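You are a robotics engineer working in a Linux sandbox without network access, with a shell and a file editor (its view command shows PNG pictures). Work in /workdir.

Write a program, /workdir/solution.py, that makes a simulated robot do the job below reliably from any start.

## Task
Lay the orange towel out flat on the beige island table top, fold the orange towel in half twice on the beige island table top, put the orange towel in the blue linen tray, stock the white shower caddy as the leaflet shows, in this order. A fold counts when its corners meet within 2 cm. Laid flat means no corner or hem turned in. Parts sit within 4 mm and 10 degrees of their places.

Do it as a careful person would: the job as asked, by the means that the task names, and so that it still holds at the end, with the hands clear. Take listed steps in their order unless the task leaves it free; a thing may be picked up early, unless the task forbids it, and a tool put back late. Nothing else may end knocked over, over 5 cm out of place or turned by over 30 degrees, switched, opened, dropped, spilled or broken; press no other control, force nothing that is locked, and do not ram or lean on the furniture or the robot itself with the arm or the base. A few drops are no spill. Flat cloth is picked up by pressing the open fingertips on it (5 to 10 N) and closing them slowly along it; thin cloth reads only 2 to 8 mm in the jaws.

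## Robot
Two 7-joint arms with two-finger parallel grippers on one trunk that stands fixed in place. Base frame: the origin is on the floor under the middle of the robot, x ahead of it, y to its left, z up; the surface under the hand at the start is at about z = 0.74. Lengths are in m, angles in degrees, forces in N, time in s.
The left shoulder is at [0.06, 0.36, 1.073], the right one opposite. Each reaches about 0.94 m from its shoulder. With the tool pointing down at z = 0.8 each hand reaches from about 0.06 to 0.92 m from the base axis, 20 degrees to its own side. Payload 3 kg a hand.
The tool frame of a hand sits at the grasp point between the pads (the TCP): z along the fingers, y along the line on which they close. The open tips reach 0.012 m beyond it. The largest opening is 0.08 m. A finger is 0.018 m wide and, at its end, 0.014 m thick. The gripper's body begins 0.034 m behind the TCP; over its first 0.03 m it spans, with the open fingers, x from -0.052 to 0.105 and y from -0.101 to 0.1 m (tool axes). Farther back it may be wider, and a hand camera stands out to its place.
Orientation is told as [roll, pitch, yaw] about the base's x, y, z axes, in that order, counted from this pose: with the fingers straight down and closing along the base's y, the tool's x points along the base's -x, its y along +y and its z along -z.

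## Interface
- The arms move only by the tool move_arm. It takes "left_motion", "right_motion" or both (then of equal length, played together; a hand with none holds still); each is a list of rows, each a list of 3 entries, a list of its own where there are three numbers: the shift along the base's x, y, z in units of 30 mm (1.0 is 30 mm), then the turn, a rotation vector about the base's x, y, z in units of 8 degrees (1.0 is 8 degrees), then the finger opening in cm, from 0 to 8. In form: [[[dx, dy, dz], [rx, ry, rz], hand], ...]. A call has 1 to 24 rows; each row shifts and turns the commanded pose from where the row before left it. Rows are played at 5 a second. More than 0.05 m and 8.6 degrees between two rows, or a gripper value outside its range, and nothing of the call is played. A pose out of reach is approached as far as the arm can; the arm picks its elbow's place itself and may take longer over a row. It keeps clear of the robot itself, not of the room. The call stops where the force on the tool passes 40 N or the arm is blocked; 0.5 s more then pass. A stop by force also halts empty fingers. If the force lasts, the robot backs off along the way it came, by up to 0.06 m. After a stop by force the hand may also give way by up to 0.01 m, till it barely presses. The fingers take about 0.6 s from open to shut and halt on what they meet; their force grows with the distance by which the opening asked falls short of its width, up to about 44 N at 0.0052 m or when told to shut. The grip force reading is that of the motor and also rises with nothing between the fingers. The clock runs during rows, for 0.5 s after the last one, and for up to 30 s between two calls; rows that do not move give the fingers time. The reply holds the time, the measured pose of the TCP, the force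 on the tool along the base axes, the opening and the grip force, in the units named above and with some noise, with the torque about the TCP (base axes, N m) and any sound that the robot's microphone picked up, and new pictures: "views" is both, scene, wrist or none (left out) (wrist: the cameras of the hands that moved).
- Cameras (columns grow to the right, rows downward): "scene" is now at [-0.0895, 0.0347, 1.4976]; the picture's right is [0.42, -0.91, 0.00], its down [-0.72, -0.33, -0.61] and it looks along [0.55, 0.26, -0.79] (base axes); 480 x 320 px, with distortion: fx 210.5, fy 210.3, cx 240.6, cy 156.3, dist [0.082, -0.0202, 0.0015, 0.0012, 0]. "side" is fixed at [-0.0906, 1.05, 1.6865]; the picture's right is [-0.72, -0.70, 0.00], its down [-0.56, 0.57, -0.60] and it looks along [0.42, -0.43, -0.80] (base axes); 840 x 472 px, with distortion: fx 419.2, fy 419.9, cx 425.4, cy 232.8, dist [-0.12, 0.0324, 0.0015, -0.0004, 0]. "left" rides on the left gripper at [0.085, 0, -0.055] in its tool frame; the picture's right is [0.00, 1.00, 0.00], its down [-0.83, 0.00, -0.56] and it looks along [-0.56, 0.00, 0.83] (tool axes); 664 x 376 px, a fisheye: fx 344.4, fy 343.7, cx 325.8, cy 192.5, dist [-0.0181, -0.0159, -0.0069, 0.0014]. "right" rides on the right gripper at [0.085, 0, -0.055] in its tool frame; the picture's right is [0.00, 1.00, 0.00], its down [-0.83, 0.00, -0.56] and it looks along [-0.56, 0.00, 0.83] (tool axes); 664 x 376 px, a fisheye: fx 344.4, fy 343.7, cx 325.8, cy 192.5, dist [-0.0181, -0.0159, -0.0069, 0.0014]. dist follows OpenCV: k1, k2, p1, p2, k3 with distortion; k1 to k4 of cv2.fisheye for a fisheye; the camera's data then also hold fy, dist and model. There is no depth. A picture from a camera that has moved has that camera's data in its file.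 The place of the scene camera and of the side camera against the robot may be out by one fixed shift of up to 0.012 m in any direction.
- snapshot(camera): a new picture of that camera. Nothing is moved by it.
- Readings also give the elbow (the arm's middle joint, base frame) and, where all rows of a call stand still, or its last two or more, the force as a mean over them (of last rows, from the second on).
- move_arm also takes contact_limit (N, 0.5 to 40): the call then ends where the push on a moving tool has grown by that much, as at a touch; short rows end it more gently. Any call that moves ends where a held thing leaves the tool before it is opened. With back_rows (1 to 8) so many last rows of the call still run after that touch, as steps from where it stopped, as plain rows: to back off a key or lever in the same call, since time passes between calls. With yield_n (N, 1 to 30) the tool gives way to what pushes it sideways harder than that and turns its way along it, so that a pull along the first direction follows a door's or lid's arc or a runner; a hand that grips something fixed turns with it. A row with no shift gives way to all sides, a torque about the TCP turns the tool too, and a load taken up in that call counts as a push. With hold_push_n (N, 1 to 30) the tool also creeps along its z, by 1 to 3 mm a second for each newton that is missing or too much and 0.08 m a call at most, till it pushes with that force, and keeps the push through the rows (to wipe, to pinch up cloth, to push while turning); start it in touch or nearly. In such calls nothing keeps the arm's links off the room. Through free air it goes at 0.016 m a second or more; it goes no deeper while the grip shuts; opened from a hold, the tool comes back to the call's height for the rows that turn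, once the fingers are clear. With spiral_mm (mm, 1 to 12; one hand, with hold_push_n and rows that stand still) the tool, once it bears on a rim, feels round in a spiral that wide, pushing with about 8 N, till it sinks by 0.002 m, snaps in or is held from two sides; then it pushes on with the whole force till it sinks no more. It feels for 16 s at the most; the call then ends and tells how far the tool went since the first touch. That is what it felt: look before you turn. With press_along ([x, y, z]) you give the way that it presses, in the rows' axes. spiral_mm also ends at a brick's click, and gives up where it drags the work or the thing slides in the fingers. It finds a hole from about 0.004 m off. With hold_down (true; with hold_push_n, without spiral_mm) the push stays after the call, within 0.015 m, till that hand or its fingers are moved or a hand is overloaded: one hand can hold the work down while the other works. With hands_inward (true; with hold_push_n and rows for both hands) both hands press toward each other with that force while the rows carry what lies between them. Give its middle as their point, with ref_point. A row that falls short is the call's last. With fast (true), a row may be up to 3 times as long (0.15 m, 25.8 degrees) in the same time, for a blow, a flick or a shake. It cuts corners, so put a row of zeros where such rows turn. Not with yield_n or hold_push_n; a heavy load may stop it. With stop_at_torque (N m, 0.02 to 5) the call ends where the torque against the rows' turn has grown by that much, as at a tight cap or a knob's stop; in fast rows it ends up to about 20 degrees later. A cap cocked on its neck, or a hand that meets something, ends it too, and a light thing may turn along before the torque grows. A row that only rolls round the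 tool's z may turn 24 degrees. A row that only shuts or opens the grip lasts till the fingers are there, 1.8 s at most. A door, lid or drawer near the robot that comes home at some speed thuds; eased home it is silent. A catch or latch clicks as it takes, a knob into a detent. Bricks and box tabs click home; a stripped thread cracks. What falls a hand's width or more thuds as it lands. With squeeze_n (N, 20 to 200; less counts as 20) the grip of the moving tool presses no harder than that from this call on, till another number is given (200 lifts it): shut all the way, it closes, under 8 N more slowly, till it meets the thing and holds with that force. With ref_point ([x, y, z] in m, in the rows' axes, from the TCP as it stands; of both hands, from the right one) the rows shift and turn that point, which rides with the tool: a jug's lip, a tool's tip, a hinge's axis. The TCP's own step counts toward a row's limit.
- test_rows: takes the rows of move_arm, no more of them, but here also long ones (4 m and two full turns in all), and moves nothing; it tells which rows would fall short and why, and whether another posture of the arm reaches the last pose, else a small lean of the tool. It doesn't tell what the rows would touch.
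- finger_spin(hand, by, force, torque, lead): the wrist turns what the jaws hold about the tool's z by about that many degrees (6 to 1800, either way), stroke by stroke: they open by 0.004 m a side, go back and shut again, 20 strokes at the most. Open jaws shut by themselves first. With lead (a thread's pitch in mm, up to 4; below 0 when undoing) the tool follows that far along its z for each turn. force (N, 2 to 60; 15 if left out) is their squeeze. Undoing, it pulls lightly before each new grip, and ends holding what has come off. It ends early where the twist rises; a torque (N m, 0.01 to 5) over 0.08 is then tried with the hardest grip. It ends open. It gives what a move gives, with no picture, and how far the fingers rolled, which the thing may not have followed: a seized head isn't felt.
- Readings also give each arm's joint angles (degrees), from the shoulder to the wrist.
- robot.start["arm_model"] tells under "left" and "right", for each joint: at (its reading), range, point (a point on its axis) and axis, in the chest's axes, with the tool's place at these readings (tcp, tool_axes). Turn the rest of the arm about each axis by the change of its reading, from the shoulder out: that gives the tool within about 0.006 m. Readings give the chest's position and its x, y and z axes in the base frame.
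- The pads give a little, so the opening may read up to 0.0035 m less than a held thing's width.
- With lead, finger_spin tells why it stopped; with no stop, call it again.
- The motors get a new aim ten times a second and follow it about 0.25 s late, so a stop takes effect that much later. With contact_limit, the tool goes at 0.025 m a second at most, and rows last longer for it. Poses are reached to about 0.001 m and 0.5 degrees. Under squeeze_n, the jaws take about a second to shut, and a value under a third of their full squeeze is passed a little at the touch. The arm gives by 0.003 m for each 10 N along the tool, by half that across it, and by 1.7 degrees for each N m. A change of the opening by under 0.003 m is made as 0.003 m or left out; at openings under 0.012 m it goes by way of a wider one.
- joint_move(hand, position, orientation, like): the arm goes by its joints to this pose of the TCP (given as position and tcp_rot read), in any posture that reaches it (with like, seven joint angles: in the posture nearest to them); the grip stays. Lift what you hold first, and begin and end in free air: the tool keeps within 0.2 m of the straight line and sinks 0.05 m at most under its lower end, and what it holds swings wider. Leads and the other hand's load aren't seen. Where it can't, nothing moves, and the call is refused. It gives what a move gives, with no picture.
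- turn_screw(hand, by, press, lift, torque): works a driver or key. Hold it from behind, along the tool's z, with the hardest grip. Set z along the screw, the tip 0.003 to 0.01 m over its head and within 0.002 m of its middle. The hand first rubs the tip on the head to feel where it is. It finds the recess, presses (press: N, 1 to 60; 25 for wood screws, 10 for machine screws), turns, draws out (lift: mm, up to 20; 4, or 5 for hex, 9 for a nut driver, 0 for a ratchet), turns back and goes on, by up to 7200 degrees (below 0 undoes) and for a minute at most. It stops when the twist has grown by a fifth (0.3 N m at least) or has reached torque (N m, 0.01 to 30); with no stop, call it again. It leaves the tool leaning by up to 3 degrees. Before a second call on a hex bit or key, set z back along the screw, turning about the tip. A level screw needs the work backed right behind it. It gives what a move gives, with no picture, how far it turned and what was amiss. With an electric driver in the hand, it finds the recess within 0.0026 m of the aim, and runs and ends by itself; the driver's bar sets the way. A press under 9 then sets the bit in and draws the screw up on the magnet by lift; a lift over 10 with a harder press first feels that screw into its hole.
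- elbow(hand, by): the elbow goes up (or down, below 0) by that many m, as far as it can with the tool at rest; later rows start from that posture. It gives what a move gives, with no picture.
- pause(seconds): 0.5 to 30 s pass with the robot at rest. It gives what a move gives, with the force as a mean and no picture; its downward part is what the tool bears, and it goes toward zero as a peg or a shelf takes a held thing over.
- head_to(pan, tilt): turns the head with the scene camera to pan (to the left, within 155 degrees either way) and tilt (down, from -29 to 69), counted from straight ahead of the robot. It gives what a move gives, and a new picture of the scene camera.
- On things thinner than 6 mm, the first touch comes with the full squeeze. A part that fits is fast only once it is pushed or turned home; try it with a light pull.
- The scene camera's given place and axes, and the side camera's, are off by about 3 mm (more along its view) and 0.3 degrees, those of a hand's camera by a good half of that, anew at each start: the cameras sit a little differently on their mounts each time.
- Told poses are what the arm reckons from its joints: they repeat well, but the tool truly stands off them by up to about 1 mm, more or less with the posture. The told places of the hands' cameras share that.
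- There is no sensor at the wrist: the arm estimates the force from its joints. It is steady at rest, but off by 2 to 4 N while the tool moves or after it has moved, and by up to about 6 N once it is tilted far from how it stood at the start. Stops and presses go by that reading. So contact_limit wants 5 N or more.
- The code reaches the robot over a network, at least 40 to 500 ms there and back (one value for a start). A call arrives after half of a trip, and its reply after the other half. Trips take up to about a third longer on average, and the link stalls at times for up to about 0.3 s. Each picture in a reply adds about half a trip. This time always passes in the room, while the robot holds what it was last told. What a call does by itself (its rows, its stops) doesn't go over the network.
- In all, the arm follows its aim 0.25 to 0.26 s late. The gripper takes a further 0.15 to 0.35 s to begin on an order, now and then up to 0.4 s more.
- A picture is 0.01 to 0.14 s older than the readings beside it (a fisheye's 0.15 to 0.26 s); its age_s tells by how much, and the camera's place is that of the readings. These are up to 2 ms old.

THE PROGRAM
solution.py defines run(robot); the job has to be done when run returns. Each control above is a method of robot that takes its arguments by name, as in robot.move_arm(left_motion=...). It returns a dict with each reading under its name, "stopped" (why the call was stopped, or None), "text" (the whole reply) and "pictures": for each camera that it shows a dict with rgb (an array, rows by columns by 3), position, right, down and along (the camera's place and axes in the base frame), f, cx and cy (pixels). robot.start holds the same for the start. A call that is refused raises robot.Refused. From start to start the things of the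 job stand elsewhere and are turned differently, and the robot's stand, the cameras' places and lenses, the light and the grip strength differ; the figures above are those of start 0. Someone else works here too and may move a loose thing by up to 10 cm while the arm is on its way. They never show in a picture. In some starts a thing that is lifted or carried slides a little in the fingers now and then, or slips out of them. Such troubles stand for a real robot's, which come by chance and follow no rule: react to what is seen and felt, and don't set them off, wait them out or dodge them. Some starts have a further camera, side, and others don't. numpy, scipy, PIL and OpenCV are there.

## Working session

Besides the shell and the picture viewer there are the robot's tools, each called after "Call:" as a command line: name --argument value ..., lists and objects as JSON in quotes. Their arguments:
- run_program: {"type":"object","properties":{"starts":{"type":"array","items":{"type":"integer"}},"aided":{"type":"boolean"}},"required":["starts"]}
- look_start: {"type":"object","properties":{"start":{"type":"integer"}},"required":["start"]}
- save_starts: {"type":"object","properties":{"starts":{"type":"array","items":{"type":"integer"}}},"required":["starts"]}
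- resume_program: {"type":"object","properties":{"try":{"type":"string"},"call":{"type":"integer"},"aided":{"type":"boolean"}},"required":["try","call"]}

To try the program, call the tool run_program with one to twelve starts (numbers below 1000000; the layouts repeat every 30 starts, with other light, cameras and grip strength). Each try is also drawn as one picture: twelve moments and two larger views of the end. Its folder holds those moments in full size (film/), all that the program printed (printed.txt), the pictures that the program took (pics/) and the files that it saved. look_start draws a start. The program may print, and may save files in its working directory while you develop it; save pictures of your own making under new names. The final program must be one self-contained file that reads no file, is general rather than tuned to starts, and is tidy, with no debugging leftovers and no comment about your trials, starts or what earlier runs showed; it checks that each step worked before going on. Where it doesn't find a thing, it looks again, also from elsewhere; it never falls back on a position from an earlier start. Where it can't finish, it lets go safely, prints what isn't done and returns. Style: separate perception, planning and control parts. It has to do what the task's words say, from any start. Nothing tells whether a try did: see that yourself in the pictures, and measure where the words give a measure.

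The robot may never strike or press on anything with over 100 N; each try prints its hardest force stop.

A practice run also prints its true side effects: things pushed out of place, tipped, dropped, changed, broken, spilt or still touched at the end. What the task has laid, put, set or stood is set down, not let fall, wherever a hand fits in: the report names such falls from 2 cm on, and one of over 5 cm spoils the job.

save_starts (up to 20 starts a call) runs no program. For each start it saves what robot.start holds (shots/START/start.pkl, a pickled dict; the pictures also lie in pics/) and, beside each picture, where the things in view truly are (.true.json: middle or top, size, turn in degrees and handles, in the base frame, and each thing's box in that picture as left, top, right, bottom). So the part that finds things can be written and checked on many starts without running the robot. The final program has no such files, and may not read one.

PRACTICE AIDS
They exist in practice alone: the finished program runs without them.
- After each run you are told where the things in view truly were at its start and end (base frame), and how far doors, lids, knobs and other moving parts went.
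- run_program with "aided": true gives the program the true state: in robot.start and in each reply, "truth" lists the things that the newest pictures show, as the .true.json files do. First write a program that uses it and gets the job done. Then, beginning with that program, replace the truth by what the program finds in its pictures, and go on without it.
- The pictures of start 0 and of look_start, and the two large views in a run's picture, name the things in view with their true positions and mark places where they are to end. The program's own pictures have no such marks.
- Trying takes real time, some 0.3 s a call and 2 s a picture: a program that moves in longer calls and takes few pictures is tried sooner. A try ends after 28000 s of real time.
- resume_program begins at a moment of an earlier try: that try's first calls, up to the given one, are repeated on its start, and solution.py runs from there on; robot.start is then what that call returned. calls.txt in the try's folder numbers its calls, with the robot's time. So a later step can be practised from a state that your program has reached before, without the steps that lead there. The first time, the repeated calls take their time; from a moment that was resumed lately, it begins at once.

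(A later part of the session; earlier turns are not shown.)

```bash
cd /workdir; cat src/a_head.py src/c_plan.py
```

```text
"""Lay a towel flat, fold it twice, put it in the linen tray, then stock the shower caddy.

The file has four parts: what the things are like, perception (hand cameras only), planning (pure
geometry) and control (the arms, the skills and the job).  Lengths are in m, angles in degrees, and
places are in the robot's base frame.  A pose is a pair (position, rotation matrix).
"""
import functools
import itertools
from collections import namedtuple

import cv2
import numpy as np
from scipy import ndimage, optimize
from scipy.spatial.transform import Rotation

# ======================================================================================================
# The things of the job and basic geometry
# ======================================================================================================

LEFT, RIGHT = "left", "right"
X, Y, Z = np.eye(3)
TABLE_Z = 0.74
BOARD_SIZE = np.array([0.30, 0.26, 0.01])
BOARD_Z = TABLE_Z + BOARD_SIZE[2]
TOWEL_LENGTH, TOWEL_WIDTH = 0.47, 0.30
TRAY_SIZE = np.array([0.33, 0.22])
TRAY_RIM_Z = TABLE_Z + 0.035
CADDY_SIZE = np.array([0.098, 0.194, 0.034])
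CADDY_TOP_Z = BOARD_Z + CADDY_SIZE[2]
POCKET_DEPTH = 0.028
POCKET_PLAY = 0.001


class Trouble(Exception):
    """A step did not work out; the message says what was seen or felt."""


def unit(vector):
    return np.asarray(vector, float) / (norm(vector)[..., None] + 1e-12)


def norm(vector):
    return np.sqrt(np.einsum("...i,...i", vector, vector))


def turn(vector):
    """Rotation matrix of a rotation vector in degrees."""
    return Rotation.from_rotvec(np.radians(vector)).as_matrix()


def turn_between(start, end):
    """Rotation vector, in degrees, that carries one rotation matrix into another."""
    return np.degrees(Rotation.from_matrix(end @ start.T).as_rotvec())


def heading(vector):
    return float(np.degrees(np.arctan2(vector[1], vector[0])))


def toward(angle):
    """Level unit vector with that heading."""
    return np.array([np.cos(np.radians(angle)), np.sin(np.radians(angle)), 0.0])


def wrap(angle, period=360.0):
    return (angle + period / 2) % period - period / 2


def at_height(point, z):
    return np.array([point[0], point[1], z], float)


def tool(yaw=0.0, pitch=0.0, roll=0.0):
    """Rotation of the tool frame, from the angles in which the robot tells it."""
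    return Rotation.from_euler("xyz", [roll, pitch, yaw], degrees=True).as_matrix() @ np.diag([-1.0, 1.0, -1.0])


def compose(outer, inner):
    """The pose, told in the frame of the outer one, in the frame that the outer one is told in."""
    return outer[0] + outer[1] @ inner[0], outer[1] @ inner[1]


def inverse(pose):
    return -pose[1].T @ pose[0], pose[1].T


def carried(points, pose):
    return points @ pose[1].T + pose[0]


def raised(pose, height):
    return pose[0] + Z * height, pose[1]


def lattice(*axes):
    return np.stack(np.meshgrid(*axes, indexing="ij"), -1)


class Solid:
    """A box, or a cylinder about its own z, given by its half sizes."""

    def __init__(self, centre, half, rotation=np.eye(3), round_=False):
        self.centre, self.half = np.asarray(centre, float), np.asarray(half, float)
        self.rotation, self.round = rotation, round_

    def placed(self, pose):
        return Solid(pose[0] + pose[1] @ self.centre, self.half, pose[1] @ self.rotation, self.round)

    def distance(self, points):
        """Signed distance of the points from the surface."""
        x, y, z = np.abs(np.tensordot(self.rotation.T, points - self.centre, (1, -1)))
        x, y = (np.hypot(x, y) - self.half[0], -np.inf) if self.round else (x - self.half[0], y - self.half[1])
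        z = z - self.half[2]
        outside = np.sqrt(np.maximum(x, 0) ** 2 + np.maximum(y, 0) ** 2 + np.maximum(z, 0) ** 2)
        return outside + np.minimum(np.maximum(np.maximum(x, y), z), 0)


def clearance(points, solids):
    """Distance of each point from the nearest of the solids."""
    nearest = np.full(points.shape[:-1], np.inf)
    for solid in solids:
        nearest = np.minimum(nearest, solid.distance(points))
    return nearest


def in_sight(points, eye, solids):
    """Which points have none of the solids between them and the eye."""
    seen, ways, lengths = np.ones(len(points), bool), unit(eye - points), norm(eye - points)
    for solid in solids:
        reach, ahead = norm(solid.half), ((solid.centre - points) * ways).sum(1)
        near = seen & (ahead > -reach) & (norm(points + ways * ahead[:, None] - solid.centre) < reach)
        if near.any():
            steps = np.arange(max(0.002, ahead[near].min() - reach), min(ahead[near].max() + reach, lengths.min()), 0.004)
            seen[near] = (solid.distance(points[near, None] + ways[near, None] * steps[:, None]) > 0).all(1)
    return seen


def rings(profile, count=24):
    """Points of a body of revolution, from (z, radius) pairs."""
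    return np.array([toward(a) * r + Z * z for z, r in profile for a in np.arange(count) * 360 / count])


class Item:
    """A thing for the caddy.  Its frame sits in its middle, z up as it stands, x along its long side."""

    round = False
    trim = ()

    def __init__(self, name, colour, size, pocket):
        self.name, self.colour, self.size, self.pocket = name, colour, np.array(size), np.array(pocket)
        self.height = size[2]

    def solids(self, pose):
        return [part.placed(pose) for part in self.parts]

    def reach_down(self, rotation):
        """How far the lowest point lies under the middle."""
        return -(self.skin @ rotation[2]).min()


class Bottle(Item):
    """A coloured cylinder with a shoulder, a white label round it and a white cap."""

    round = True
    rests = (np.eye(3), turn(90 * Y))
    symmetries = [turn(angle * Z) for angle in range(0, 360, 15)]

    def __init__(self, name, colour, width, height, cap, label, pocket):
        super().__init__(name, colour, (width, width, height), pocket)
        radius, foot, top = width / 2, -height / 2, height / 2
        neck = top - cap[1]
        self.top_width = cap[0]
        self.trim = [Solid(Z * (top - cap[1] / 2), (cap[0] / 2, cap[0] / 2, cap[1] / 2), round_=True)]
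        self.parts = self.trim + [Solid(Z * (foot + neck) / 2, (radius, radius, (neck - foot) / 2), round_=True)]
        self.hull = rings([(foot, radius - 0.002), (foot + 0.003, radius - 0.0002), (neck - 0.009, radius - 0.0002),
                           (neck, cap[0] / 2 + 0.001)])
        self.skin = np.vstack([self.hull, rings([(0, radius), (top, cap[0] / 2)])])
        low, high = foot + np.array(label)
        levels = (foot + 0.007, (foot + low) / 2, low - 0.004, low + 0.004, (low + high) / 2, high - 0.004, high + 0.004)
        self.spots = rings([(z, radius) for z in levels], 16)
        self.spot_normals = unit(self.spots * (1, 1, 0))
        self.spot_tinted = (self.spots[:, 2] < low) | (self.spots[:, 2] > high)


class Block(Item):
    """A coloured block with rounded edges that stands on a narrow side, perhaps with bristles on top."""

    rests = (np.eye(3), turn(90 * X), turn(90 * Y))

    def __init__(self, name, colour, size, rounding, bristles, pocket):
        super().__init__(name, colour, size, pocket)
        self.bristles, self.top_width = bristles, size[1]
        body = Solid(-Z * bristles / 2, (self.size - Z * bristles) / 2)
        if bristles:
            self.trim = [Solid(Z * (size[2] - bristles) / 2, (size[0] / 2 - 0.002, size[1] / 2 - 0.002, bristles / 2))]
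        self.parts = [*self.trim, body]
        self.symmetries = [turn(180 * axis) for axis in (0 * Z, Z, X, Y)[:2 if bristles else 4]]
        signs = lattice(*[(-1, 1)] * 3).reshape(-1, 3)
        bulges = unit(lattice(*[(0, 1)] * 3).reshape(-1, 3)[1:]) * rounding
        self.hull = (body.centre + signs[:, None] * (body.half - rounding + bulges)).reshape(-1, 3)
        self.skin = lattice(np.linspace(-1, 1, 5), (-1, 1), (-1, 0, 1)).reshape(-1, 3) * self.size / 2
        cells = lattice(*[(-1, -0.6, 0, 0.6, 1)] * 3).reshape(-1, 3)
        cells = cells[(np.abs(cells) == 1).sum(1) == 1]
        self.spots, self.spot_normals = body.centre + cells * body.half, np.trunc(cells)
        self.spot_tinted = np.ones(len(cells), bool)


# The leaflet's order.  Pockets are told from the caddy's middle: x to its back, y to its left.
ITEMS = (
    Bottle("green shampoo bottle", "green", 0.035, 0.095, (0.0245, 0.017), (0.037, 0.064), (0.023, 0.062)),
    Bottle("blue shower gel bottle", "blue", 0.035, 0.095, (0.0245, 0.017), (0.037, 0.064), (0.023, 0.0)),
    Bottle("orange lotion bottle", "orange", 0.035, 0.095, (0.0245, 0.017), (0.037, 0.064), (0.023, -0.062)),
    Bottle("purple deodorant bottle", "purple", 0.030, 0.075, (0.021, 0.017), (0.016, 0.044), (-0.027, 0.0)),
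    Block("pink soap bar", "pink", (0.056, 0.022, 0.046), 0.005, 0.0, (-0.027, 0.058)),
    Block("yellow nail brush", "yellow", (0.062, 0.020, 0.046), 0.004, 0.012, (-0.027, -0.058)),
)

CAMERA_PLACE = np.array([0.085, 0, -0.055])
CAMERA_AXES = np.array([[0, 1, 0], [-0.827, 0, -0.562], [-0.562, 0, 0.827]])


def frustum(*ends):
    """The corners, in the tool frame, of a part between two rectangles, each given as (z, x range, y range)."""
    return np.array([lattice(xs, ys, [z])[:, :, 0] for z, xs, ys in ends])


# A finger's pad, slope and root, with y counted outward from the pad's face.
FINGER = (frustum((0.012, (-0.009, 0.009), (0, 0.014)), (-0.007, (-0.009, 0.009), (0, 0.016))),
          frustum((-0.005, (-0.0105, 0.0105), (0.008, 0.016)), (-0.022, (-0.0105, 0.0105), (0.010, 0.027))),
          frustum((-0.022, (-0.0105, 0.0105), (0.008, 0.027)), (-0.034, (-0.0105, 0.0105), (0.008, 0.027))))
# The gripper's nose, body and plug, the camera and its bracket; then the flange and the room for the wrist.
HAND = (frustum((-0.034, (-0.02, 0.02), (-0.1, 0.1)), (-0.05, (-0.032, 0.032), (-0.102, 0.102))),
        frustum((-0.05, (-0.032, 0.032), (-0.102, 0.102)), (-0.1, (-0.032, 0.032), (-0.102, 0.102))),
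        frustum((-0.043, (-0.052, -0.03), (-0.02, 0.02)), (-0.1, (-0.052, -0.03), (-0.02, 0.02))),
        frustum((-0.04, (0.07, 0.105), (-0.025, 0.025)), (-0.09, (0.07, 0.115), (-0.025, 0.025))),
        frustum((-0.07, (0.03, 0.07), (-0.02, 0.02)), (-0.1, (0.03, 0.07), (-0.02, 0.02))))
WRIST = rings([(z, 0.056) for z in np.arange(-0.1, -0.17, -0.012)] + [(-0.17, 0.1), (-0.207, 0.138), (-0.24, 0.138)], 30)


def caddy_solid(caddy):
    """The caddy as a box; its pose is that of the middle of its top face."""
    return Solid(-Z * CADDY_SIZE[2] / 2, CADDY_SIZE / 2).placed(caddy)


def seat(item, caddy):
    """Pose of an item that sits home in its pocket."""
    local = at_height(item.pocket, item.height / 2 - POCKET_DEPTH)
    return caddy[0] + caddy[1] @ local, caddy[1] @ turn(90 * Z)


# ======================================================================================================
# Planning
# ======================================================================================================

SHOULDERS = {LEFT: np.array([0.06, 0.36, 1.073]), RIGHT: np.array([0.06, -0.36, 1.073])}
INWARD = {LEFT: -1, RIGHT: 1}
OTHER = {LEFT: RIGHT, RIGHT: LEFT}
SHORTEST_SPAN, LONGEST_SPAN = 0.245, 0.70
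MOST_TWIST = 152.0
SIGHT_ANGLE = 23.0


# ---- What the arms can reach -------------------------------------------------------------------------

def span(hand, pose):
    """The distance from the shoulder to the wrist that a pose asks for."""
    along = pose[1][:, 2]
    back = SHOULDERS[hand] - (pose[0] - 0.207 * along)
    return np.hypot(back @ along, norm(np.cross(back, along)) - 0.088)


def wrist_bend(hand, pose):
    """The angle of the sixth joint that a pose asks for while the elbow stands upright."""
    along = pose[1][:, 2]
    back = pose[0] - 0.207 * along - SHOULDERS[hand]
    outward = unit(back * (1, 1, 0))
    slope = np.arctan2(along[2], along @ outward)
    ahead, up = back @ outward + 0.088 * np.sin(slope), back[2] - 0.088 * np.cos(slope)
    length = np.hypot(ahead, up)
    forearm = np.arctan2(up, ahead) - np.arccos(np.clip((0.393 ** 2 - 0.327 ** 2 + length ** 2) / (0.786 * length), -1, 1))
    return np.degrees(forearm - slope) - 12


def middle_yaw(hand, place):
    """The yaw at which the last joint stands in the middle of its range."""
    return heading(place - SHOULDERS[hand]) + 45 * INWARD[hand]


def lean_and_yaw(hand, pose):
    """A pose's rotation as a lean (a rotation vector) after a yaw that the wrist reaches without a full turn."""
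    along = pose[1][:, 2]
    lean = unit(np.cross(-Z, along)) * np.degrees(np.arccos(np.clip(-along[2], -1, 1)))
    middle = middle_yaw(hand, pose[0])
    return lean, middle + wrap(heading(-(turn(-lean) @ pose[1])[:, 0]) - middle)


def strain(hand, pose):
    """By how many m the pose stretches or cramps the arm too much; 0 if it is in easy reach."""
    length = span(hand, pose)
    return max(0.0, length - LONGEST_SPAN, SHORTEST_SPAN - length)


def twist(hand, pose):
    return abs(lean_and_yaw(hand, pose)[1] - middle_yaw(hand, pose[0]))


def eased(hand, place, yaw):
    """The pose at a place that leans least, away from the shoulder or toward it, and is in easy reach."""
    middle = middle_yaw(hand, place)
    upright = tool(middle + np.clip(wrap(yaw - middle), -MOST_TWIST, MOST_TWIST))
    axis = unit(np.cross(-Z, place - SHOULDERS[hand]))
    poses = ((place, turn(axis * lean) @ upright) for lean in sorted(range(-50, 61, 2), key=abs))
    return min(poses, key=lambda pose: strain(hand, pose))


def pressing(hand, place, yaw, freedom=45):
    """A pose in reach with both fingertips level, as near as can be to upright at that yaw."""
    def cost(option):
        pose = place, tool(yaw + option[0], option[1])
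        return abs(option[0]) / 30 + abs(option[1]) / 15 + 300 * strain(hand, pose) + max(0, twist(hand, pose) - MOST_TWIST)

    change, pitch = min(itertools.product(range(-freedom, freedom + 1, 15), range(-25, 41, 5)), key=cost)
    return place, tool(yaw + change, pitch)


def apart(middle, gap, splay=0.0):
    """Poses of both hands at the ends of a line along y, facing each other and turned by splay to the robot."""
    return {hand: eased(hand, middle - Y * side * gap / 2, side * (90 + angle))
            for (hand, side), angle in zip(INWARD.items(), np.broadcast_to(splay, 2))}


def along_crease(middle, gap, pitch=0.0, yaw=0.0):
    """Poses of both hands on a crease, their fingers pitched toward the robot as far as both arms allow."""
    line = toward(yaw + 90)

    def poses(option):
        return {hand: (middle - line * side * gap / 2, turn(line * option[0]) @ tool(yaw + 90 * side, -lean))
                for (hand, side), lean in zip(INWARD.items(), option[1:])}

    def cost(option):
        return abs(option[0] - pitch) + 0.7 * sum(option[1:]) + 3000 * sum(strain(*each) for each in poses(option).items())

    return poses(min(itertools.product(np.arange(-20, 56, 5), (3, 9, 15), (3, 9, 15)), key=cost))


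def viewpoint(hand, target, yaw, distance, slant=0.0):
    """A pose whose camera has the target in the clear part of its picture, seen as steeply as reach allows."""
    def pose(angle):
        rotation = tool(yaw, SIGHT_ANGLE - angle)
        return target - rotation @ (turn(-SIGHT_ANGLE * Y) @ Z * distance + CAMERA_PLACE), rotation

    return min(map(pose, np.arange(slant, slant + 45, 3)), key=lambda either: strain(hand, either))


def rows_between(hand, start, end, count):
    """So many poses from after start up to end; the wrist goes the way round that it can."""
    (lean0, yaw0), (lean1, yaw1) = lean_and_yaw(hand, start), lean_and_yaw(hand, end)
    return [(start[0] + (end[0] - start[0]) * share, turn(lean0 + (lean1 - lean0) * share) @ tool(yaw0 + (yaw1 - yaw0) * share))
            for share in np.arange(1, count + 1) / count]


def rows_needed(hand, start, end, step, angle_step):
    """How many rows it takes to keep each within the step and the angle step."""
    poses = [start, *rows_between(hand, start, end, 6)]
    angle = 6 * max(norm(turn_between(a[1], b[1])) for a, b in zip(poses, poses[1:]))
    return max(1, int(np.ceil(max(norm(end[0] - start[0]) / step, angle / angle_step))))


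class Table:
    """Where the work goes on: the front edge, the tray, and the free lane for the towel to the tray's left."""

    def __init__(self, edge, tray):
        self.edge, self.tray = edge, tray
        self.lane = tray.corners[:, 1].max() + TOWEL_WIDTH / 2 + 0.028

    def spot(self, ahead, aside, z):
        """The point so far beyond the front edge and to the left of the lane's middle."""
        return np.array([self.edge + ahead, self.lane + aside, z])

    def is_free(self, place):
        """Whether the fingers can press down there: on the table beside the tray, or well inside the tray."""
        in_tray = Solid(self.tray.middle, (*TRAY_SIZE / 2, 1), self.tray.rotation).distance(place) < -0.06
        return in_tray or place[0] > self.edge - 0.008 and place[1] > self.lane - 0.165

    def rest(self, hand):
        """A pose that keeps the hand out of the lane and out of the other camera's way."""
        return eased(hand, self.spot(0.14, -0.33 * INWARD[hand], 1.02), 45 * INWARD[hand])


# ---- The towel ---------------------------------------------------------------------------------------

def corner_grasp(hand, corner, change=0.0):
    """The pose that pinches up a ridge along a corner's bisector, or turned from it by so much."""
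    place = at_height(corner.tip + toward(corner.inward) * 0.034, TABLE_Z + 0.015)
    return pressing(hand, place, corner.inward + change, 0 if change else 45)


def by_toe(toe, outward, pitch, opening):
    """The pose that closes along that heading, leaning toward it, with the rear fingertip's inner edge at the toe."""
    lean = turn(np.cross(Z, toward(outward)) * pitch)
    return toe + lean @ (toward(outward) * opening / 2 + Z * 0.012), lean @ tool(outward + 90)


def first_hold(outline, table):
    """The hand and the place by which to pick the towel up: the cleanest corner in reach, or else its middle."""
    for corner in (*outline.corners(), Corner(outline.points[::50].mean(0), 0.0, np.inf)):
        for hand in sorted(INWARD, key=lambda either: INWARD[either] * (corner.tip[1] - table.lane + 0.08)):
            if table.is_free(corner.tip) and not strain(hand, corner_grasp(hand, corner)):
                return hand, corner
    raise Trouble("no part of the towel is in reach")


def flat_sheet(outline):
    """The outline's rectangle if it has the towel's full size, with straight sides and no corner turned in."""
    try:
        sheet = Rectangle(outline)
    except Trouble:
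        return None
    full = np.abs(sheet.size - (TOWEL_LENGTH, TOWEL_WIDTH - 0.005)).max() < 0.012
    tips = [corner.tip for corner in outline.corners() if corner.flaw < 33]
    pointed = all(any(norm(tip - place) < 0.016 for tip in tips) for place in sheet.corners)
    return sheet if full and pointed and sheet.bulge < 0.017 else None


def folded_sheet(outline, size, slack, rounding):
    """The outline's rectangle; it has the given size and full corners only if the layers lie true on each other."""
    sheet = Rectangle(outline)
    if (sheet.size - size).max() > slack or (size - sheet.size).max() > 0.025 or sheet.bulge > 0.012 + slack:
        raise Trouble(f"the layers do not meet: the towel measures {np.round(sheet.extent, 3)} m")
    if sheet.corner_gaps.max() > rounding:
        raise Trouble("the layers do not meet at a corner")
    return sheet


def short_hem(outline, inward, table):
    """Two clean corners, by hand, that end a short hem from which the cloth lies toward that heading."""
    corners = [corner for corner in outline.corners() if corner.flaw < 35 and table.is_free(corner.tip)]
    for left, right in itertools.permutations(corners, 2):
        hem = {LEFT: left, RIGHT: right}
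        line = left.tip - right.tip
        if 0.23 < norm(line) < 0.315 and abs(heading(line) - 90) < 30 and all(
                abs(wrap(corner.inward - heading(toward(inward) + Y * INWARD[hand]))) < 35
                and not strain(hand, corner_grasp(hand, corner))
                for hand, corner in hem.items()):
            return hem
    return None
```

```bash
cd /workdir; cat src/d_arms.py src/g_run.py src/z_dev.py dev/full.py dev/x5.py; nproc; free -g
```

```text
# ======================================================================================================
# Control
# ======================================================================================================

OPEN, SHUT = 0.08, 0.0
EASY_POSTURES = {LEFT: [0, 0, 0, 110, 0, 70, 0], RIGHT: [45, 10, 0, 110, 0, 60, 0]}


class Arms:
    """The robot's two arms, driven by poses."""

    def __init__(self, robot):
        self.robot, self.reading = robot, robot.start
        self.grips = {hand: OPEN if self.opening(hand) > 0.02 else SHUT for hand in INWARD}
        self.mounts = {hand: np.zeros(6) for hand in INWARD}
        self.tones = dict.fromkeys(INWARD)

    def pose(self, hand):
        roll, pitch, yaw = self.reading[hand + "_tcp_rot"]
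        return np.array(self.reading[hand + "_position"], float), tool(yaw, pitch, roll)

    def place(self, hand):
        return self.pose(hand)[0]

    def opening(self, hand):
        return self.reading[hand + "_opening"]

    def holds(self, hand):
        return self.grips[hand] == SHUT and self.opening(hand) > 0.002

    def is_wound(self, hand):
        """Whether the elbow has drifted far to a side, or the wrist has flipped."""
        angles = self.reading[hand + "_joint angles"]
        return abs(angles[2]) > 45 or abs(angles[4]) > 135

    def _call(self, control, **arguments):
        try:
            return getattr(self.robot, control)(**arguments)
        except self.robot.Refused as refusal:
            raise Trouble(f"{control} was refused: {refusal}") from refusal

    def _rows(self, hand, poses, grips):
        return [[((b[0] - a[0]) / 0.03).tolist(), (turn_between(a[1], b[1]) / 8).tolist(), float(grip) * 100]
                for a, b, grip in zip([self.pose(hand), *poses], poses, grips)]

    def _play(self, rows, **options):
        """Play the rows of one or both hands; returns why they were stopped, or None."""
        for first in range(0, len(next(iter(rows.values()))), 24):
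            self.reading = self._call("move_arm", **options,
                                      **{hand + "_motion": own[first:first + 24] for hand, own in rows.items()})
            if self.reading["stopped"]:
                break
        return self.reading["stopped"]

    def move(self, *goals, step=0.045, grip=None, within=0.025, **options):
        """Go through the goals, each a dict of hands and poses.  Returns whether a contact limit ended it."""
        hands = list(goals[0])
        paths = {hand: [self.pose(hand)] for hand in hands}
        for goal in goals:
            count = max(rows_needed(hand, paths[hand][-1], goal[hand], step, 8.2) for hand in hands)
            for hand in hands:
                paths[hand] += rows_between(hand, paths[hand][-1], goal[hand], count)
        if grip is not None:
            self.grips.update(dict.fromkeys(hands, grip))
        holding = [hand for hand in hands if self.holds(hand) and grip is None]
        stop = self._play({hand: self._rows(hand, path[1:], itertools.repeat(self.grips[hand]))
                           for hand, path in paths.items()}, **options)
        for hand in holding:
            if not self.holds(hand):
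                raise Trouble(f"the {hand} hand lost what it held")
        if stop and "contact_limit" in options and "as was asked" in stop:
            return True
        if stop:
            raise Trouble(stop)
        for hand in hands:
            if norm(self.place(hand) - goals[-1][hand][0]) > within:
                raise Trouble(f"the {hand} hand fell short of its goal")
        return False

    def follow(self, hand, *poses, **options):
        return self.move(*({hand: pose} for pose in poses), **options)

    def fingers(self, hands, grips, **options):
        """Stand still for one row for each of the openings."""
        self.grips.update(dict.fromkeys(hands, grips[-1]))
        return self._play({hand: self._rows(hand, [self.pose(hand)] * len(grips), grips) for hand in hands}, **options)

    def grip_along(self, hand, poses, grips, **options):
        """Play one row for each of the poses, each with its own opening."""
        self.grips[hand] = grips[-1]
        return self._play({hand: self._rows(hand, poses, grips)}, **options)

    def wait(self, hand, rows):
        self.fingers([hand], [self.grips[hand]] * rows)

    def travel(self, goal, height=0.92, **options):
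        """Go to the goal by way of a height at which the hands clear everything on the table."""
        def lifted(poses):
            return {hand: raised(pose, max(0.0, height - pose[0][2])) for hand, pose in poses.items()}

        start = {hand: self.pose(hand) for hand in goal}
        stops = [lifted(poses) for poses in (start, goal) if any(pose[0][2] < height - 0.005 for pose in poses.values())]
        self.move(*stops, goal, **options)

    def unwind(self, hand, pose, height=0.95):
        """Go to a pose in free air, bringing the elbow and the wrist back to an easy posture."""
        self.travel({hand: raised(self.pose(hand), max(0.0, height - self.place(hand)[2]))}, within=0.1)
        angles = Rotation.from_matrix(pose[1] @ tool()).as_euler("xyz", degrees=True)
        try:
            self.reading = self._call("joint_move", hand=hand, position=pose[0].tolist(), orientation=angles.tolist(),
                                      like=EASY_POSTURES[hand])
        except Trouble:
            self.follow(hand, pose, within=0.1)

    def withdraw(self, poses):
        """Open the hands and take them clear of everything, as far as they will go."""
        for hand, pose in poses.items():
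            try:
                self.fingers([hand], [OPEN] * 2)
                self.travel({hand: pose}, within=0.1)
            except Trouble as trouble:
                print(f"The {hand} hand did not get to its rest: {trouble}")

    def reaches(self, hand, poses):
        """Whether the arm would get through these poses from where it stands."""
        path = [self.pose(hand)]
        for pose in poses:
            path += rows_between(hand, path[-1], pose, rows_needed(hand, path[-1], pose, 1.0, 75.0))
        rows = self._rows(hand, path[1:25], itertools.repeat(self.grips[hand]))
        return "every row is in reach" in self._call("test_rows", **{hand + "_motion": rows})["text"]

    def look(self, hand):
        picture = self._call("snapshot", camera=hand)["pictures"][hand]
        view = View(picture, self.opening(hand), self.mounts[hand], self.tones[hand])
        self.tones[hand] = view.tone
        return view

    def look_from(self, hand, pose, **options):
        self.travel({hand: pose}, within=0.1, **options)
        self.wait(hand, 1)
        return self.look(hand)


def survey_table(arms, near=()):
    """Find the tray and the table's front edge."""
    for ahead, aside in (*near, (0.52, -0.1), (0.5, 0.2), (0.55, -0.45), (0.7, -0.2)):
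        target = np.array([ahead, aside, TRAY_RIM_Z])
        try:
            for _ in range(3):
                outline = Outline(arms.look_from(RIGHT, viewpoint(RIGHT, target, 90, 0.42), grip=OPEN), "blue", TRAY_RIM_Z)
                if norm(outline.middle - target) < 0.05 and not outline.hidden.any():
                    tray = Rectangle(outline)
                    if np.abs(tray.size - TRAY_SIZE).max() < 0.02:
                        return Table(front_edge(outline.view, tray), tray)
                target = outline.middle
        except Trouble as trouble:
            print(f"Looking again for the tray: {trouble}")
    raise Trouble("the linen tray was not found")


# ======================================================================================================
# The job
# ======================================================================================================

def run(robot):
    """Do the job; print whatever part of it is left undone."""
    arms = Arms(robot)
    try:
        table = survey_table(arms)
    except Trouble as trouble:
        print(f"Nothing is done: {trouble}")
        return
    towel, caddy = TowelWork(arms, table), CaddyWork(arms, table)
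    for step in (caddy.clear_lane, towel.do, caddy.do):
        try:
            step()
        except Trouble as trouble:
            print(f"Not done: {trouble}")
    arms.withdraw({hand: table.rest(hand) for hand in INWARD})

# ---------------- dev ----------------
import os, pickle, time, traceback, functools
np.set_printoptions(precision=3, suppress=True, linewidth=200)
_log = open('log.txt', 'w'); _T0 = time.time()
START = int(os.getcwd().split('start')[-1]) if 'start' in os.getcwd() else 0
def print(*a): _log.write(' '.join(str(x) for x in a) + '\n'); _log.flush()
class Spy:
    def __init__(s, r): s.r = r; s.start = r.start; s.Refused = r.Refused; s.n = 0; s.truth = {}; s.last = r.start; s.tag = ''
    def __getattr__(s, name):
        def call(**kw):
            out = getattr(s.r, name)(**kw); s.n += 1
            if 'time' in out and 'left_position' in out: s.last = out
            if name in ('move_arm', 'joint_move'):
                hs = [h for h in ('left', 'right') if h + '_motion' in kw or kw.get('hand') == h]
                print(f'  {s.n} t={out["time"]:.0f}', name[0], {k: v for k, v in kw.items() if 'motion' not in k and name == 'move_arm'} or '',
                      *[f'{h[0]}: {out[h+"_position"]} {out[h+"_tcp_rot"]} F{out[h+"_ft_force"]} o={out[h+"_opening"]} j={[round(j) for j in out[h+"_joint angles"]]}' for h in hs], (out['stopped'] or '')[:90])
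                extra = [l for l in out['text'].split('\n') if not l.startswith(('time', 'left_', 'right_', 'chest', 'head', 'stopped', 'truth', 'stops so')) and l.strip() and 'joints allow' not in l]
                if extra and not out['stopped']: print('    TEXT', ' | '.join(extra)[:300])
            if name == 'test_rows': print(f'  {s.n} test', out['text'][:200])
            if out.get('pictures'):
                cam = next(iter(out['pictures'])); tr = {t['name']: t for t in out.get('truth') or [] if 'centre' in t}; s.truth.update(tr)
                pickle.dump(dict(pictures=dict(out['pictures']), truth=out.get('truth'), opening=s.last.get(cam + '_opening'), reading={k: v for k, v in s.last.items() if k.startswith(('left', 'right'))}, mount=np.array(ARMS[0].mounts[cam]) if ARMS and cam in ('left', 'right') else None), open(f'snap_{s.n:03d}_{cam}_{s.tag}.pkl', 'wb'))
                t = tr.get('orange towel')
                print(f'  {s.n} snap {cam} {s.tag}', *( [t['own_corners'], t['lies_open'], t['top_z']] if t and s.tag[:2] != 'c_' else []))
            return out
        return call
ARMS = []; SPY = []
def brief(v):
    if isinstance(v, Corner): return f"C({v.tip[:2]} {v.inward:.0f} {v.flaw:.0f})"
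    if isinstance(v, Rectangle): return f'Rect(mid={v.middle[:2]} yaw={v.yaw:.1f} size={v.size*1000} ext={v.extent*1000} gaps={v.corner_gaps*1000} bulge={v.bulge*1000:.1f} whole={v.whole})'
    if isinstance(v, Outline): return f'Outline(mid={v.middle[:2]} area={v.area/0.141:.3f} hidden={v.hidden.sum()})'
    if isinstance(v, Item): return v.colour
    if isinstance(v, Table): return f'Table(edge={v.edge:.4f} lane={v.lane:.4f} {brief(v.tray)})'
    if isinstance(v, tuple) and len(v) == 2 and getattr(v[1], 'shape', 0) == (3, 3):
        return f'P({np.round(v[0],4).tolist()} z={np.round(v[1][:,2],2).tolist()} x={heading(v[1][:,0]):.1f})'
    if isinstance(v, dict): return '{' + ', '.join(f'{brief(k)}: {brief(x)}' for k, x in v.items()) + '}'
    if isinstance(v, (list, tuple)): return '[' + ', '.join(brief(x) for x in v[:8]) + ']'
    if isinstance(v, float): return f'{v:.4f}'
    return str(v) if isinstance(v, (np.ndarray, str, int, type(None))) else type(v).__name__
def trace(cls, prefix=''):
    for name, f in list(vars(cls).items()):
        if callable(f) and not name.startswith('_') and not isinstance(f, staticmethod):
            def w(self, *a, _f=f, _n=name, **k):
                old = SPY[0].tag; SPY[0].tag = prefix + _n
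                print(f'> {_n}', *map(brief, a), *[f'{x}={brief(y)}' for x, y in k.items()], f'real={time.time()-_T0:.0f}')
                try: r = _f(self, *a, **k)
                except Trouble as e: print(f'! {_n}: {e}'); raise
                finally: SPY[0].tag = old
                if r is not None: print(f'< {_n}', brief(r))
                return r
            setattr(cls, name, w)
_init = Arms.__init__
def _i(self, robot): _init(self, robot); ARMS.append(self)
Arms.__init__ = _i
trace(TowelWork)
if 'CaddyWork' in globals(): trace(CaddyWork, 'c_')
def rect(o):
    try: r = Rectangle(o); print('RECT', brief(r)); return r
    except Trouble as e: print('RECT none')
_real_run = globals().get('run')
def run(robot):
    spy = Spy(robot); SPY.append(spy)
    try: (globals().get('trial') or _real_run)(spy)
    except Exception: print(traceback.format_exc())
    print('END', spy.last['time'], f'real={time.time()-_T0:.0f}')
def tru(item, pose):
    t = SPY[0].truth.get(item.name)
    return f' vs true {((pose[0]-t["centre"])*1e3).round(1)} t{t["tilt"]} y{t["yaw"]}' if t and pose is not None else ''
def spyfn(name, say):
    f = globals()[name]
    def w(*a, **k):
        t0 = time.process_time(); r = f(*a, **k); print(f'= {name}', say(r, *a, **k), f'cpu={time.process_time()-t0:.1f}'); return r
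    globals()[name] = w
spyfn('refine_item', lambda r, it, *a: f'{it.colour} {brief(r)}{tru(it, r)}')
spyfn('held_pose', lambda r, it, p, g, *a: f'{it.colour} {"SAME" if r is p else "SLIP"} {brief(r)}{tru(it, r)}' + (f' shift {(g[1].T@(r[0]-p[0])*1e3).round(1)} turn {(g[1].T@turn_between(p[1], r[1])).round(1)}' if r else ''))
spyfn('pose_in_pocket', lambda r, it, c, *a: f'{it.colour} ' + (f'h={(r[0]-seat(it, c)[0])[2]*1e3:.1f} z={r[1][:,2].round(2)}' if r else 'None') + tru(it, seat(it, c)))
spyfn('fit_caddy', lambda r, c, *a, **k: (f'{brief(r[0])} moved {((r[0][0]-c[0])*1e3).round(1)} true {SPY[0].truth.get("white shower caddy", {}).get("centre")}' if r else 'None'))
spyfn('find_items', lambda r, *a: ''.join(f'\n=    {i.colour} {brief(p)}{tru(i, p)}' for i, p in r.items()))
_brief = brief
def brief(v):
    if isinstance(v, Transfer): return f'T({v.item.colour} c={v.cost:.1f} {brief(v.grasp)} pick={ang(v.pick)} drop={ang(v.drop)})'
    if isinstance(v, Grasp): return f'G({(v.pose[0]*1e3).round(1)} w={v.width*1e3:.0f})'
    if isinstance(v, list) and v and isinstance(v[0], (Transfer, Grasp, Solid, View)): return f'[{len(v)}]'
    if isinstance(v, np.ndarray) and v.size > 9: return 'pts'
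    return _brief(v)
def ang(p): return f'{p[0].round(4).tolist()}{np.round(Rotation.from_matrix(p[1]@tool()).as_euler("xyz", degrees=True)).astype(int).tolist()}'
_look = TowelWork.look
def look(self, *a, **k):
    o = _look(self, *a, **k); rect(o); print('CORNERS', [(c.tip[:2].round(3).tolist(), round(c.inward), round(c.flaw)) for c in o.corners()]); return o
TowelWork.look = look

LIMIT=[1e9]
_mv = Arms.move
def mv(self, *a, **k):
    if SPY[0].last['time'] > LIMIT[0]: raise RuntimeError('enough')
    return _mv(self, *a, **k)
Arms.move = mv
def guard(cls, name, secs):
    f = getattr(cls, name)
    def w(self): LIMIT[0] = SPY[0].last['time'] + secs; return f(self)
    setattr(cls, name, w)
guard(CaddyWork, 'clear_lane', 300); guard(TowelWork, "do", 640); guard(CaddyWork, 'do', 480)
_look = TowelWork.look
def look(self, *a, **k):
    o = _look(self, *a, **k); rect(o); print('CORNERS', [(c.tip[:2].round(3).tolist(), round(c.inward), round(c.flaw)) for c in o.corners()]); return o
TowelWork.look = look
_td = TowelWork.take_diagonal
def td(self, *a, **k):
    if SPY[0].last['time'] > 260: raise RuntimeError('enough')
    return _td(self, *a, **k)
TowelWork.take_diagonal = td
def trial(robot):
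    arms = Arms(robot); table = survey_table(arms); print(brief(table))
    TowelWork(arms, table).do()
2
               total        used        free      shared  buff/cache   available
Mem:               3           0           3           0           0           3
Swap:              0           0           0
```

```bash
cd /workdir; sed -n 1,330p src/b_see.py
```

```text
# ======================================================================================================
# Perception
# ======================================================================================================

# Colours as directions and least strengths in the plane (log red/green, log blue/green), counted from
# the table's own beige, so that neither brightness nor colour cast matters.
COLOURS = {"pink": (3, 78, 0.155), "purple": (56, 92, 0.31), "blue": (108, 152, 0.40), "green": (192, 228, 0.40),
           "yellow": (256, 287, 0.33), "orange": (289, 340, 0.30)}
BEIGE = np.array([0.07, -0.17])


def commonest(pairs, guess, reach):
    """The commonest of the pairs of values that lie within reach of a guess."""
    counts, *edges = np.histogram2d(*pairs.T, 50, np.column_stack([guess - reach, guess + reach]))
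    cell = np.unravel_index(ndimage.gaussian_filter(counts, 1.5).argmax(), counts.shape)
    return np.array([edge[index:index + 2].mean() for edge, index in zip(edges, cell)])


class View:
    """A picture of a hand camera, with its geometry and its colours."""

    def __init__(self, picture, opening, mount=np.zeros(6), tone=None):
        self.rgb = np.asarray(picture["rgb"])
        u, _, vt = np.linalg.svd(np.array([picture["right"], picture["down"], picture["along"]], float))
        self.told = np.array(picture["position"], float), u @ vt
        self.focal = np.array([picture["f"], picture["fy"]])
        self.middle = np.array([picture["cx"], picture["cy"]])
        self.distortion = np.array(picture["dist"], float)
        self.remount(mount)
        self.usable, self.masks = self._usable(opening), {}
        self._measure_colours(tone)

    def remount(self, mount):
        """Correct the camera's told pose by a shift and a turn in its own axes."""
        place, axes = self.told
        self.place, self.axes = place + mount[:3] @ axes, turn(mount[3:]).T @ axes

    def _stretch(self, angle):
        square = np.minimum(angle, 1.35) ** 2
        return 1 + square * np.polyval(self.distortion[::-1], square)

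    def _pixels(self, local):
        off_axis = np.hypot(local[..., 0], local[..., 1]) + 1e-12
        angle = np.arctan2(off_axis, local[..., 2])
        return local[..., :2] * (angle * self._stretch(angle) / off_axis)[..., None] * self.focal + self.middle

    def project(self, points):
        return self._pixels((points - self.place) @ self.axes.T)

    def rays(self, pixels):
        flat = (pixels - self.middle) / self.focal
        radius = norm(flat) + 1e-12
        angle = radius
        for _ in range(8):
            angle = radius / self._stretch(angle)
        return np.concatenate([flat * (np.sin(angle) / radius)[..., None], np.cos(angle)[..., None]], -1) @ self.axes

    def on_level(self, pixels, z):
        rays = self.rays(pixels)
        return self.place + rays * ((z - self.place[2]) / np.minimum(rays[..., 2], -1e-3))[..., None]

    def sample(self, image, points):
        """Values of a one-channel image where the points appear; 0 outside the picture."""
        pixels = self.project(points)
        return ndimage.map_coordinates(image, [pixels[..., 1], pixels[..., 0]], np.float32, order=1)

    def shows(self, points, solids=()):
        """Which points lie in the picture with neither the fingers nor one of the solids before them."""
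        return (self.sample(self.usable, points) > 0.99) & in_sight(points, self.place, solids)

    def _usable(self, opening):
        """The part of the picture that is not taken by the lens's rim or the hand's own fingers."""
        height, width = self.rgb.shape[:2]
        columns, rows = np.meshgrid(np.arange(width), np.arange(height))
        usable = (norm((np.dstack([columns, rows]) - self.middle) / self.focal) < 1.0).astype(np.uint8)
        for side, section in itertools.product((-1, 1), FINGER):
            points = section.reshape(-1, 3) * (1, side, 1) + Y * side * opening / 2
            hull = cv2.convexHull(np.round(self._pixels((points - CAMERA_PLACE) @ CAMERA_AXES.T)).astype(np.int32))
            cv2.fillConvexPoly(usable, hull, 0)
        return cv2.erode(usable, np.ones((11, 11), np.uint8), borderType=cv2.BORDER_CONSTANT, borderValue=0)

    def _measure_colours(self, tone):
        """Count the colours from the table's; where little of it shows, from the tone that it had before."""
        smooth = cv2.GaussianBlur(self.rgb.astype(np.float32), (0, 0), 0.8) + 3
        self.grey = self.rgb.astype(np.float32).mean(2)
        chroma, bright = np.log(smooth[..., ::2] / smooth[..., 1:2]), (smooth[..., 1] > 100) & (self.usable > 0)
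        self.tone = tone or (commonest(chroma[bright], BEIGE, 0.25), 180.0)
        table = (norm(chroma - self.tone[0]) < 0.05) & bright
        if table.sum() > 20000:
            self.tone = np.median(chroma[table], 0), np.median(smooth[..., 1][table])
        self.chroma, self.light = chroma - self.tone[0], smooth[..., 1] / self.tone[1]
        self.strength = norm(self.chroma) * (smooth.max(2) > 35)
        self.hue = np.degrees(np.arctan2(self.chroma[..., 1], self.chroma[..., 0])) % 360

    def mask(self, colour):
        if colour not in self.masks:
            self.masks[colour] = self._mask(colour)
        return self.masks[colour]

    def _mask(self, colour):
        low, high, least = COLOURS[colour]
        mask = ((self.hue > low) & (self.hue < high) & (self.strength > least)).astype(np.uint8) & self.usable
        if colour == "pink":
            mask &= (self.hue < 50) | (cv2.dilate(self.mask("purple"), np.ones((15, 15), np.uint8)) == 0)
        return mask if colour == "purple" else cv2.morphologyEx(mask, cv2.MORPH_OPEN, np.ones((3, 3), np.uint8))

    def bare_table(self):
        return ((self.strength < 0.11) & (self.chroma[..., 1] < 0.06) & (self.light > 0.5)).astype(np.uint8) & self.usable

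    def bare_board(self):
        return ((np.abs(self.hue - 152) < 22) & (np.abs(self.strength - 0.17) < 0.07) & (self.light > 0.4)) * self.usable


class Plan:
    """A level grid over the table, for laying pictures out as if seen from straight above."""

    def __init__(self, low, high, step, z):
        self.low, self.step = np.array(low[:2], float), step
        self.points = lattice(np.arange(low[0], high[0], step), np.arange(low[1], high[1], step), [z])[:, :, 0]

    def share(self, views, image_of):
        """For each cell: the share of the views seeing it that mark it, and the number that see it."""
        seen = sum(view.sample(view.usable, self.points) for view in views)
        marked = sum(view.sample(image_of(view), self.points) for view in views)
        return marked / np.maximum(seen, 0.5), seen

    def place(self, cells):
        """Places of (column, row) pairs, the way OpenCV gives them."""
        return self.low + np.asarray(cells, float)[..., ::-1] * self.step

    def lookup(self, image, points):
        cells = (np.asarray(points)[..., :2] - self.low) / self.step
        return ndimage.map_coordinates(image.astype(np.float32), [cells[..., 0], cells[..., 1]], order=1)


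# ---- The towel, the tray and the table's edge --------------------------------------------------------

Corner = namedtuple("Corner", "tip inward flaw")


def largest_patch(view, colour):
    """The pixels round the largest patch of a colour."""
    mask = view.mask(colour)
    if mask.sum() > 500:
        mask = mask & (view.strength > 0.45 * np.percentile(view.strength[mask > 0], 60))
    pixels = max(cv2.findContours(mask, cv2.RETR_EXTERNAL, cv2.CHAIN_APPROX_NONE)[0], key=cv2.contourArea, default=None)
    if pixels is None or cv2.contourArea(pixels) < 1200:
        raise Trouble(f"no large {colour} thing is in view")
    return pixels[:, 0]


class Outline:
    """The rim of the largest patch of a colour, laid on a level, as points 1 mm apart that run to the left."""

    def __init__(self, view, colour, z):
        self.view, pixels = view, largest_patch(view, colour)
        points = view.on_level(ndimage.gaussian_filter1d(pixels.astype(float), 1.2, axis=0, mode="wrap"), z).clip(-2, 2)
        hidden = cv2.dilate(1 - view.usable, np.ones((7, 7), np.uint8))[pixels[:, 1], pixels[:, 0]]
        run = np.append(0, np.cumsum(norm(np.diff(points, axis=0))))
        marks = np.arange(0, run[-1], 0.001)
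        self.points = np.column_stack([np.interp(marks, run, column) for column in points.T])
        self.hidden = np.interp(marks, run, hidden) > 0
        self.area = np.cross(self.points, np.roll(self.points, -1, 0))[:, 2].sum() / 2
        if self.area < 0:
            self.points, self.hidden, self.area = self.points[::-1], self.hidden[::-1], -self.area
        self.middle = (self.points.min(0) + self.points.max(0)) / 2

    def _opening(self, near, far):
        """At each point: the angle between the rim's chords from near to far mm on either side, and its bisector."""
        ahead, behind = (unit(np.roll(self.points, side * far, 0) - np.roll(self.points, side * near, 0)) for side in (-1, 1))
        return np.degrees(np.arctan2(np.cross(ahead, behind)[:, 2], (ahead * behind).sum(1))) % 360, ahead + behind

    def corners(self):
        """The pointed places, those first that look most like a true corner of the cloth."""
        angles, inward = self._opening(0, 30)
        flaws = np.abs(self._opening(16, 36)[0] - 89) + np.abs(self._opening(4, 16)[0] - 96)
        pointed = (angles == ndimage.minimum_filter1d(angles, 60, mode="wrap")) & (angles < 150)
        pointed &= ~ndimage.maximum_filter1d(self.hidden, 30, mode="wrap")
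        return [Corner(self.points[index], heading(inward[index]), flaws[index])
                for index in sorted(np.nonzero(pointed)[0], key=flaws.__getitem__)]


class Rectangle:
    """The rectangle whose sides follow an outline; its x is the axis nearest to the base's x."""

    def __init__(self, outline):
        angle = wrap(cv2.minAreaRect(outline.points[:, :2].astype(np.float32))[2], 90)
        for _ in range(3):
            self.rotation = turn(angle * Z)
            local = (outline.points @ self.rotation)[:, :2]
            low, high = local.min(0), local.max(0)
            self.extent = high - low
            shares = (local - (low + high) / 2) / self.extent
            sides, slopes = [], []
            for axis, sign in itertools.product((0, 1), (-1, 1)):
                side = local[(sign * shares[:, axis] > 0.2) & (np.abs(shares[:, 1 - axis]) < 0.38)]
                if len(side) < 20:
                    raise Trouble("the outline is no rectangle")
                sides.append(np.median(side[:, axis]))
                slopes.append(np.polyfit(side[:, 1 - axis], side[:, axis], 1)[0] * (1 if axis else -1))
            angle += np.degrees(np.average(slopes, weights=np.repeat(self.extent[::-1] ** 2, 2)))
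        self.yaw, sides = heading(self.rotation[:, 0]), np.reshape(sides, (2, 2))
        self.size = sides[:, 1] - sides[:, 0]
        self.middle = self.rotation @ at_height(sides.mean(1), outline.middle[2])
        self.corners = self.middle + np.array([at_height(self.size / 2 * signs, 0) for signs in
                                               ((-1, -1), (1, -1), (1, 1), (-1, 1))]) @ self.rotation.T
        self.corner_gaps = norm(self.corners[:, None] - outline.points).min(1)
        self.bulge = np.abs(Solid(self.middle, (*self.size / 2, 1), self.rotation).distance(outline.points)).max()
        self.whole = not outline.hidden.any()


def overhang(view, stack):
    """How far the inner layers stand out from under the top one, by the step in shade at the stack's near right corner."""
    step = 0.0005
    grid = lattice(np.arange(-0.015, 0.036, step), np.arange(0.014, 0.034, 0.002), [0.004])[:, :, 0]
    points = carried(grid, (stack.corners[0], stack.rotation))
    rim = (view.sample(view.mask("orange"), points).mean(1) > 0.5).argmax()
    shade = np.log(view.sample(view.grey, points).mean(1) + 10)
    changes = np.abs(ndimage.gaussian_filter1d(shade, 2, order=1))[rim + 12:]
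    return (changes.argmax() + 12) * step if changes.max(initial=0) > 0.005 else 0.0


def hanging_length(view, held):
    """How far the towel hangs down from the point where it is held, seen from its side."""
    try:
        rays = view.rays(largest_patch(view, "orange").astype(float))
    except Trouble:
        return 0.25
    heights = view.place[2] + rays[:, 2] * abs(held[1] - view.place[1]) / np.maximum(np.abs(rays[:, 1]), 0.05)
    return float(np.clip(held[2] - heights.min(), 0.25, np.hypot(TOWEL_LENGTH, TOWEL_WIDTH) - 0.025))


def front_edge(view, tray):
    """The x at which the table begins, from the step from the dark floor to the beige top before the tray."""
    front = tray.corners[:, 0].min()
    plan = Plan((front - 0.16, tray.middle[1] - 0.05), (front - 0.008, tray.middle[1] + 0.3), 0.001, TABLE_Z)
    seen = view.sample(view.usable, plan.points) > 0.99
    rises = np.diff(view.sample(view.light, plan.points), axis=0) * (seen[1:] & seen[:-1])
    rises = ndimage.gaussian_filter1d(np.median(rises, 1), 1.5)
    if rises.max() < 0.02:
        raise Trouble("the table's front edge is not in view")
    return plan.points[rises.argmax(), 0, 0]


# ---- The items for the caddy -------------------------------------------------------------------------

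def colour_patches(view, colour, distance=None):
    """The labels of the patches of a colour small enough to be (part of) an item, and the mask of the larger ones."""
    _, labels, stats, centres = cv2.connectedComponentsWithStats(view.mask(colour))
    distance = distance or norm(view.on_level(centres, BOARD_Z + 0.03) - view.place)
    index = np.arange(len(stats), dtype=np.int32)
    large = (stats[:, 2:4].max(1) / view.focal[0] * distance > 0.16) & (index > 0)
    return (index * (~large & (stats[:, 4] >= 12))).take(labels), large.astype(np.uint8).take(labels)


class Silhouette:
    """An item's coloured part in one view, as planes through the camera that touch it all round.

    It is made of the patches that lie mostly within a margin of where the given points appear.
    """

    def __init__(self, view, item, points, margin):
        self.view, self.normals = view, np.empty((0, 3))
        distance = norm(points.mean(0) - view.place)
        labels, self.merged = colour_patches(view, item.colour, distance)
        self.mask = (labels > 0).astype(np.uint8)
        rows, columns = np.nonzero(self.mask)
        rays, index = view.rays(np.stack([columns, rows], -1).astype(float)), labels[rows, columns]
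        close = (rays @ unit(points - view.place).T).max(1) > np.cos(margin / distance)
        rays = rays[(np.bincount(index, close) > 0.6 * np.bincount(index))[index]]
        if len(rays) < 40:
            return
        ahead = unit(rays.mean(0))
        across = unit(np.cross(ahead, view.axes[1]))
        angles = np.radians(np.arange(0, 360, 10.0))[:, None]
        outward = np.cos(angles) * across + np.sin(angles) * np.cross(ahead, across)
        slopes = (rays / (rays @ ahead)[:, None] @ outward.T).max(0) + 0.2 / view.focal[0]
        self.normals = unit(outward - slopes[:, None] * ahead)


def fit_pose(item, pose, silhouettes, freedoms, others, spreads=(0.003, 0.0)):
    """Move a pose till the item's hull touches the planes of the silhouettes.

    Each row of freedoms is a shift and a turn by one standard deviation.  Returns the pose and the
    misfit, from 0 (all planes are touched) to 1.
    """
    amounts, moved, misfit = np.zeros(len(freedoms)), pose, 1.0
    for spread in spreads:
        hull = carried(item.hull, moved)
        hiding = [*others, *(part.placed(moved) for part in item.trim)]
        planes = []
        for silhouette in silhouettes:
            view = silhouette.view
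            normals = silhouette.normals[view.shows(hull, hiding)[(hull @ silhouette.normals.T).argmax(0)]]
            noise = np.full(len(normals), 0.0002 + 0.8 * norm(moved[0] - view.place) / view.focal[0])
            planes.append(np.column_stack([normals, normals @ view.place, noise]))
        planes = np.vstack(planes)
        if len(planes) < 8:
            return moved, 1.0
        normals, offsets, noise = planes[:, :3], planes[:, 3], planes[:, 4]
        for _ in range(6):
            arms = item.hull @ moved[1].T
            arms = arms[(arms @ normals.T).argmax(0)]
            gaps = ((arms + moved[0]) * normals).sum(1) - offsets
            slopes = np.hstack([normals, np.radians(np.cross(arms, normals))]) @ freedoms.T
            weights = 1 / (spread ** 2 + noise ** 2 + gaps ** 2)
            amounts -= np.linalg.solve(slopes.T * weights @ slopes + np.eye(len(amounts)),
                                       slopes.T @ (weights * gaps) + amounts)
            motion = amounts @ freedoms
            moved = pose[0] + motion[:3], turn(motion[3:]) @ pose[1]
        misfit = np.mean(gaps ** 2 / (gaps ** 2 + 4 * noise ** 2))
    return moved, misfit


def paint_misfit(item, pose, silhouettes, others):
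    """Share of the item's visible surface that lacks the colour, or has it where the label should be.

    A few spots alone count for less.
    """
    spots, normals = carried(item.spots, pose), item.spot_normals @ pose[1].T
    hiding = [*others, *(part.placed(pose) for part in item.trim)]
    wrong = []
    for silhouette in silhouettes:
        view = silhouette.view
        seen = ((unit(view.place - spots) * normals).sum(1) > 0.35) & view.shows(spots, hiding)
        seen &= view.sample(silhouette.merged, spots) < 0.5
        wrong.extend((view.sample(silhouette.mask, spots[seen]) > 0.5) != item.spot_tinted[seen])
    return sum(wrong) / max(len(wrong), 20)
```

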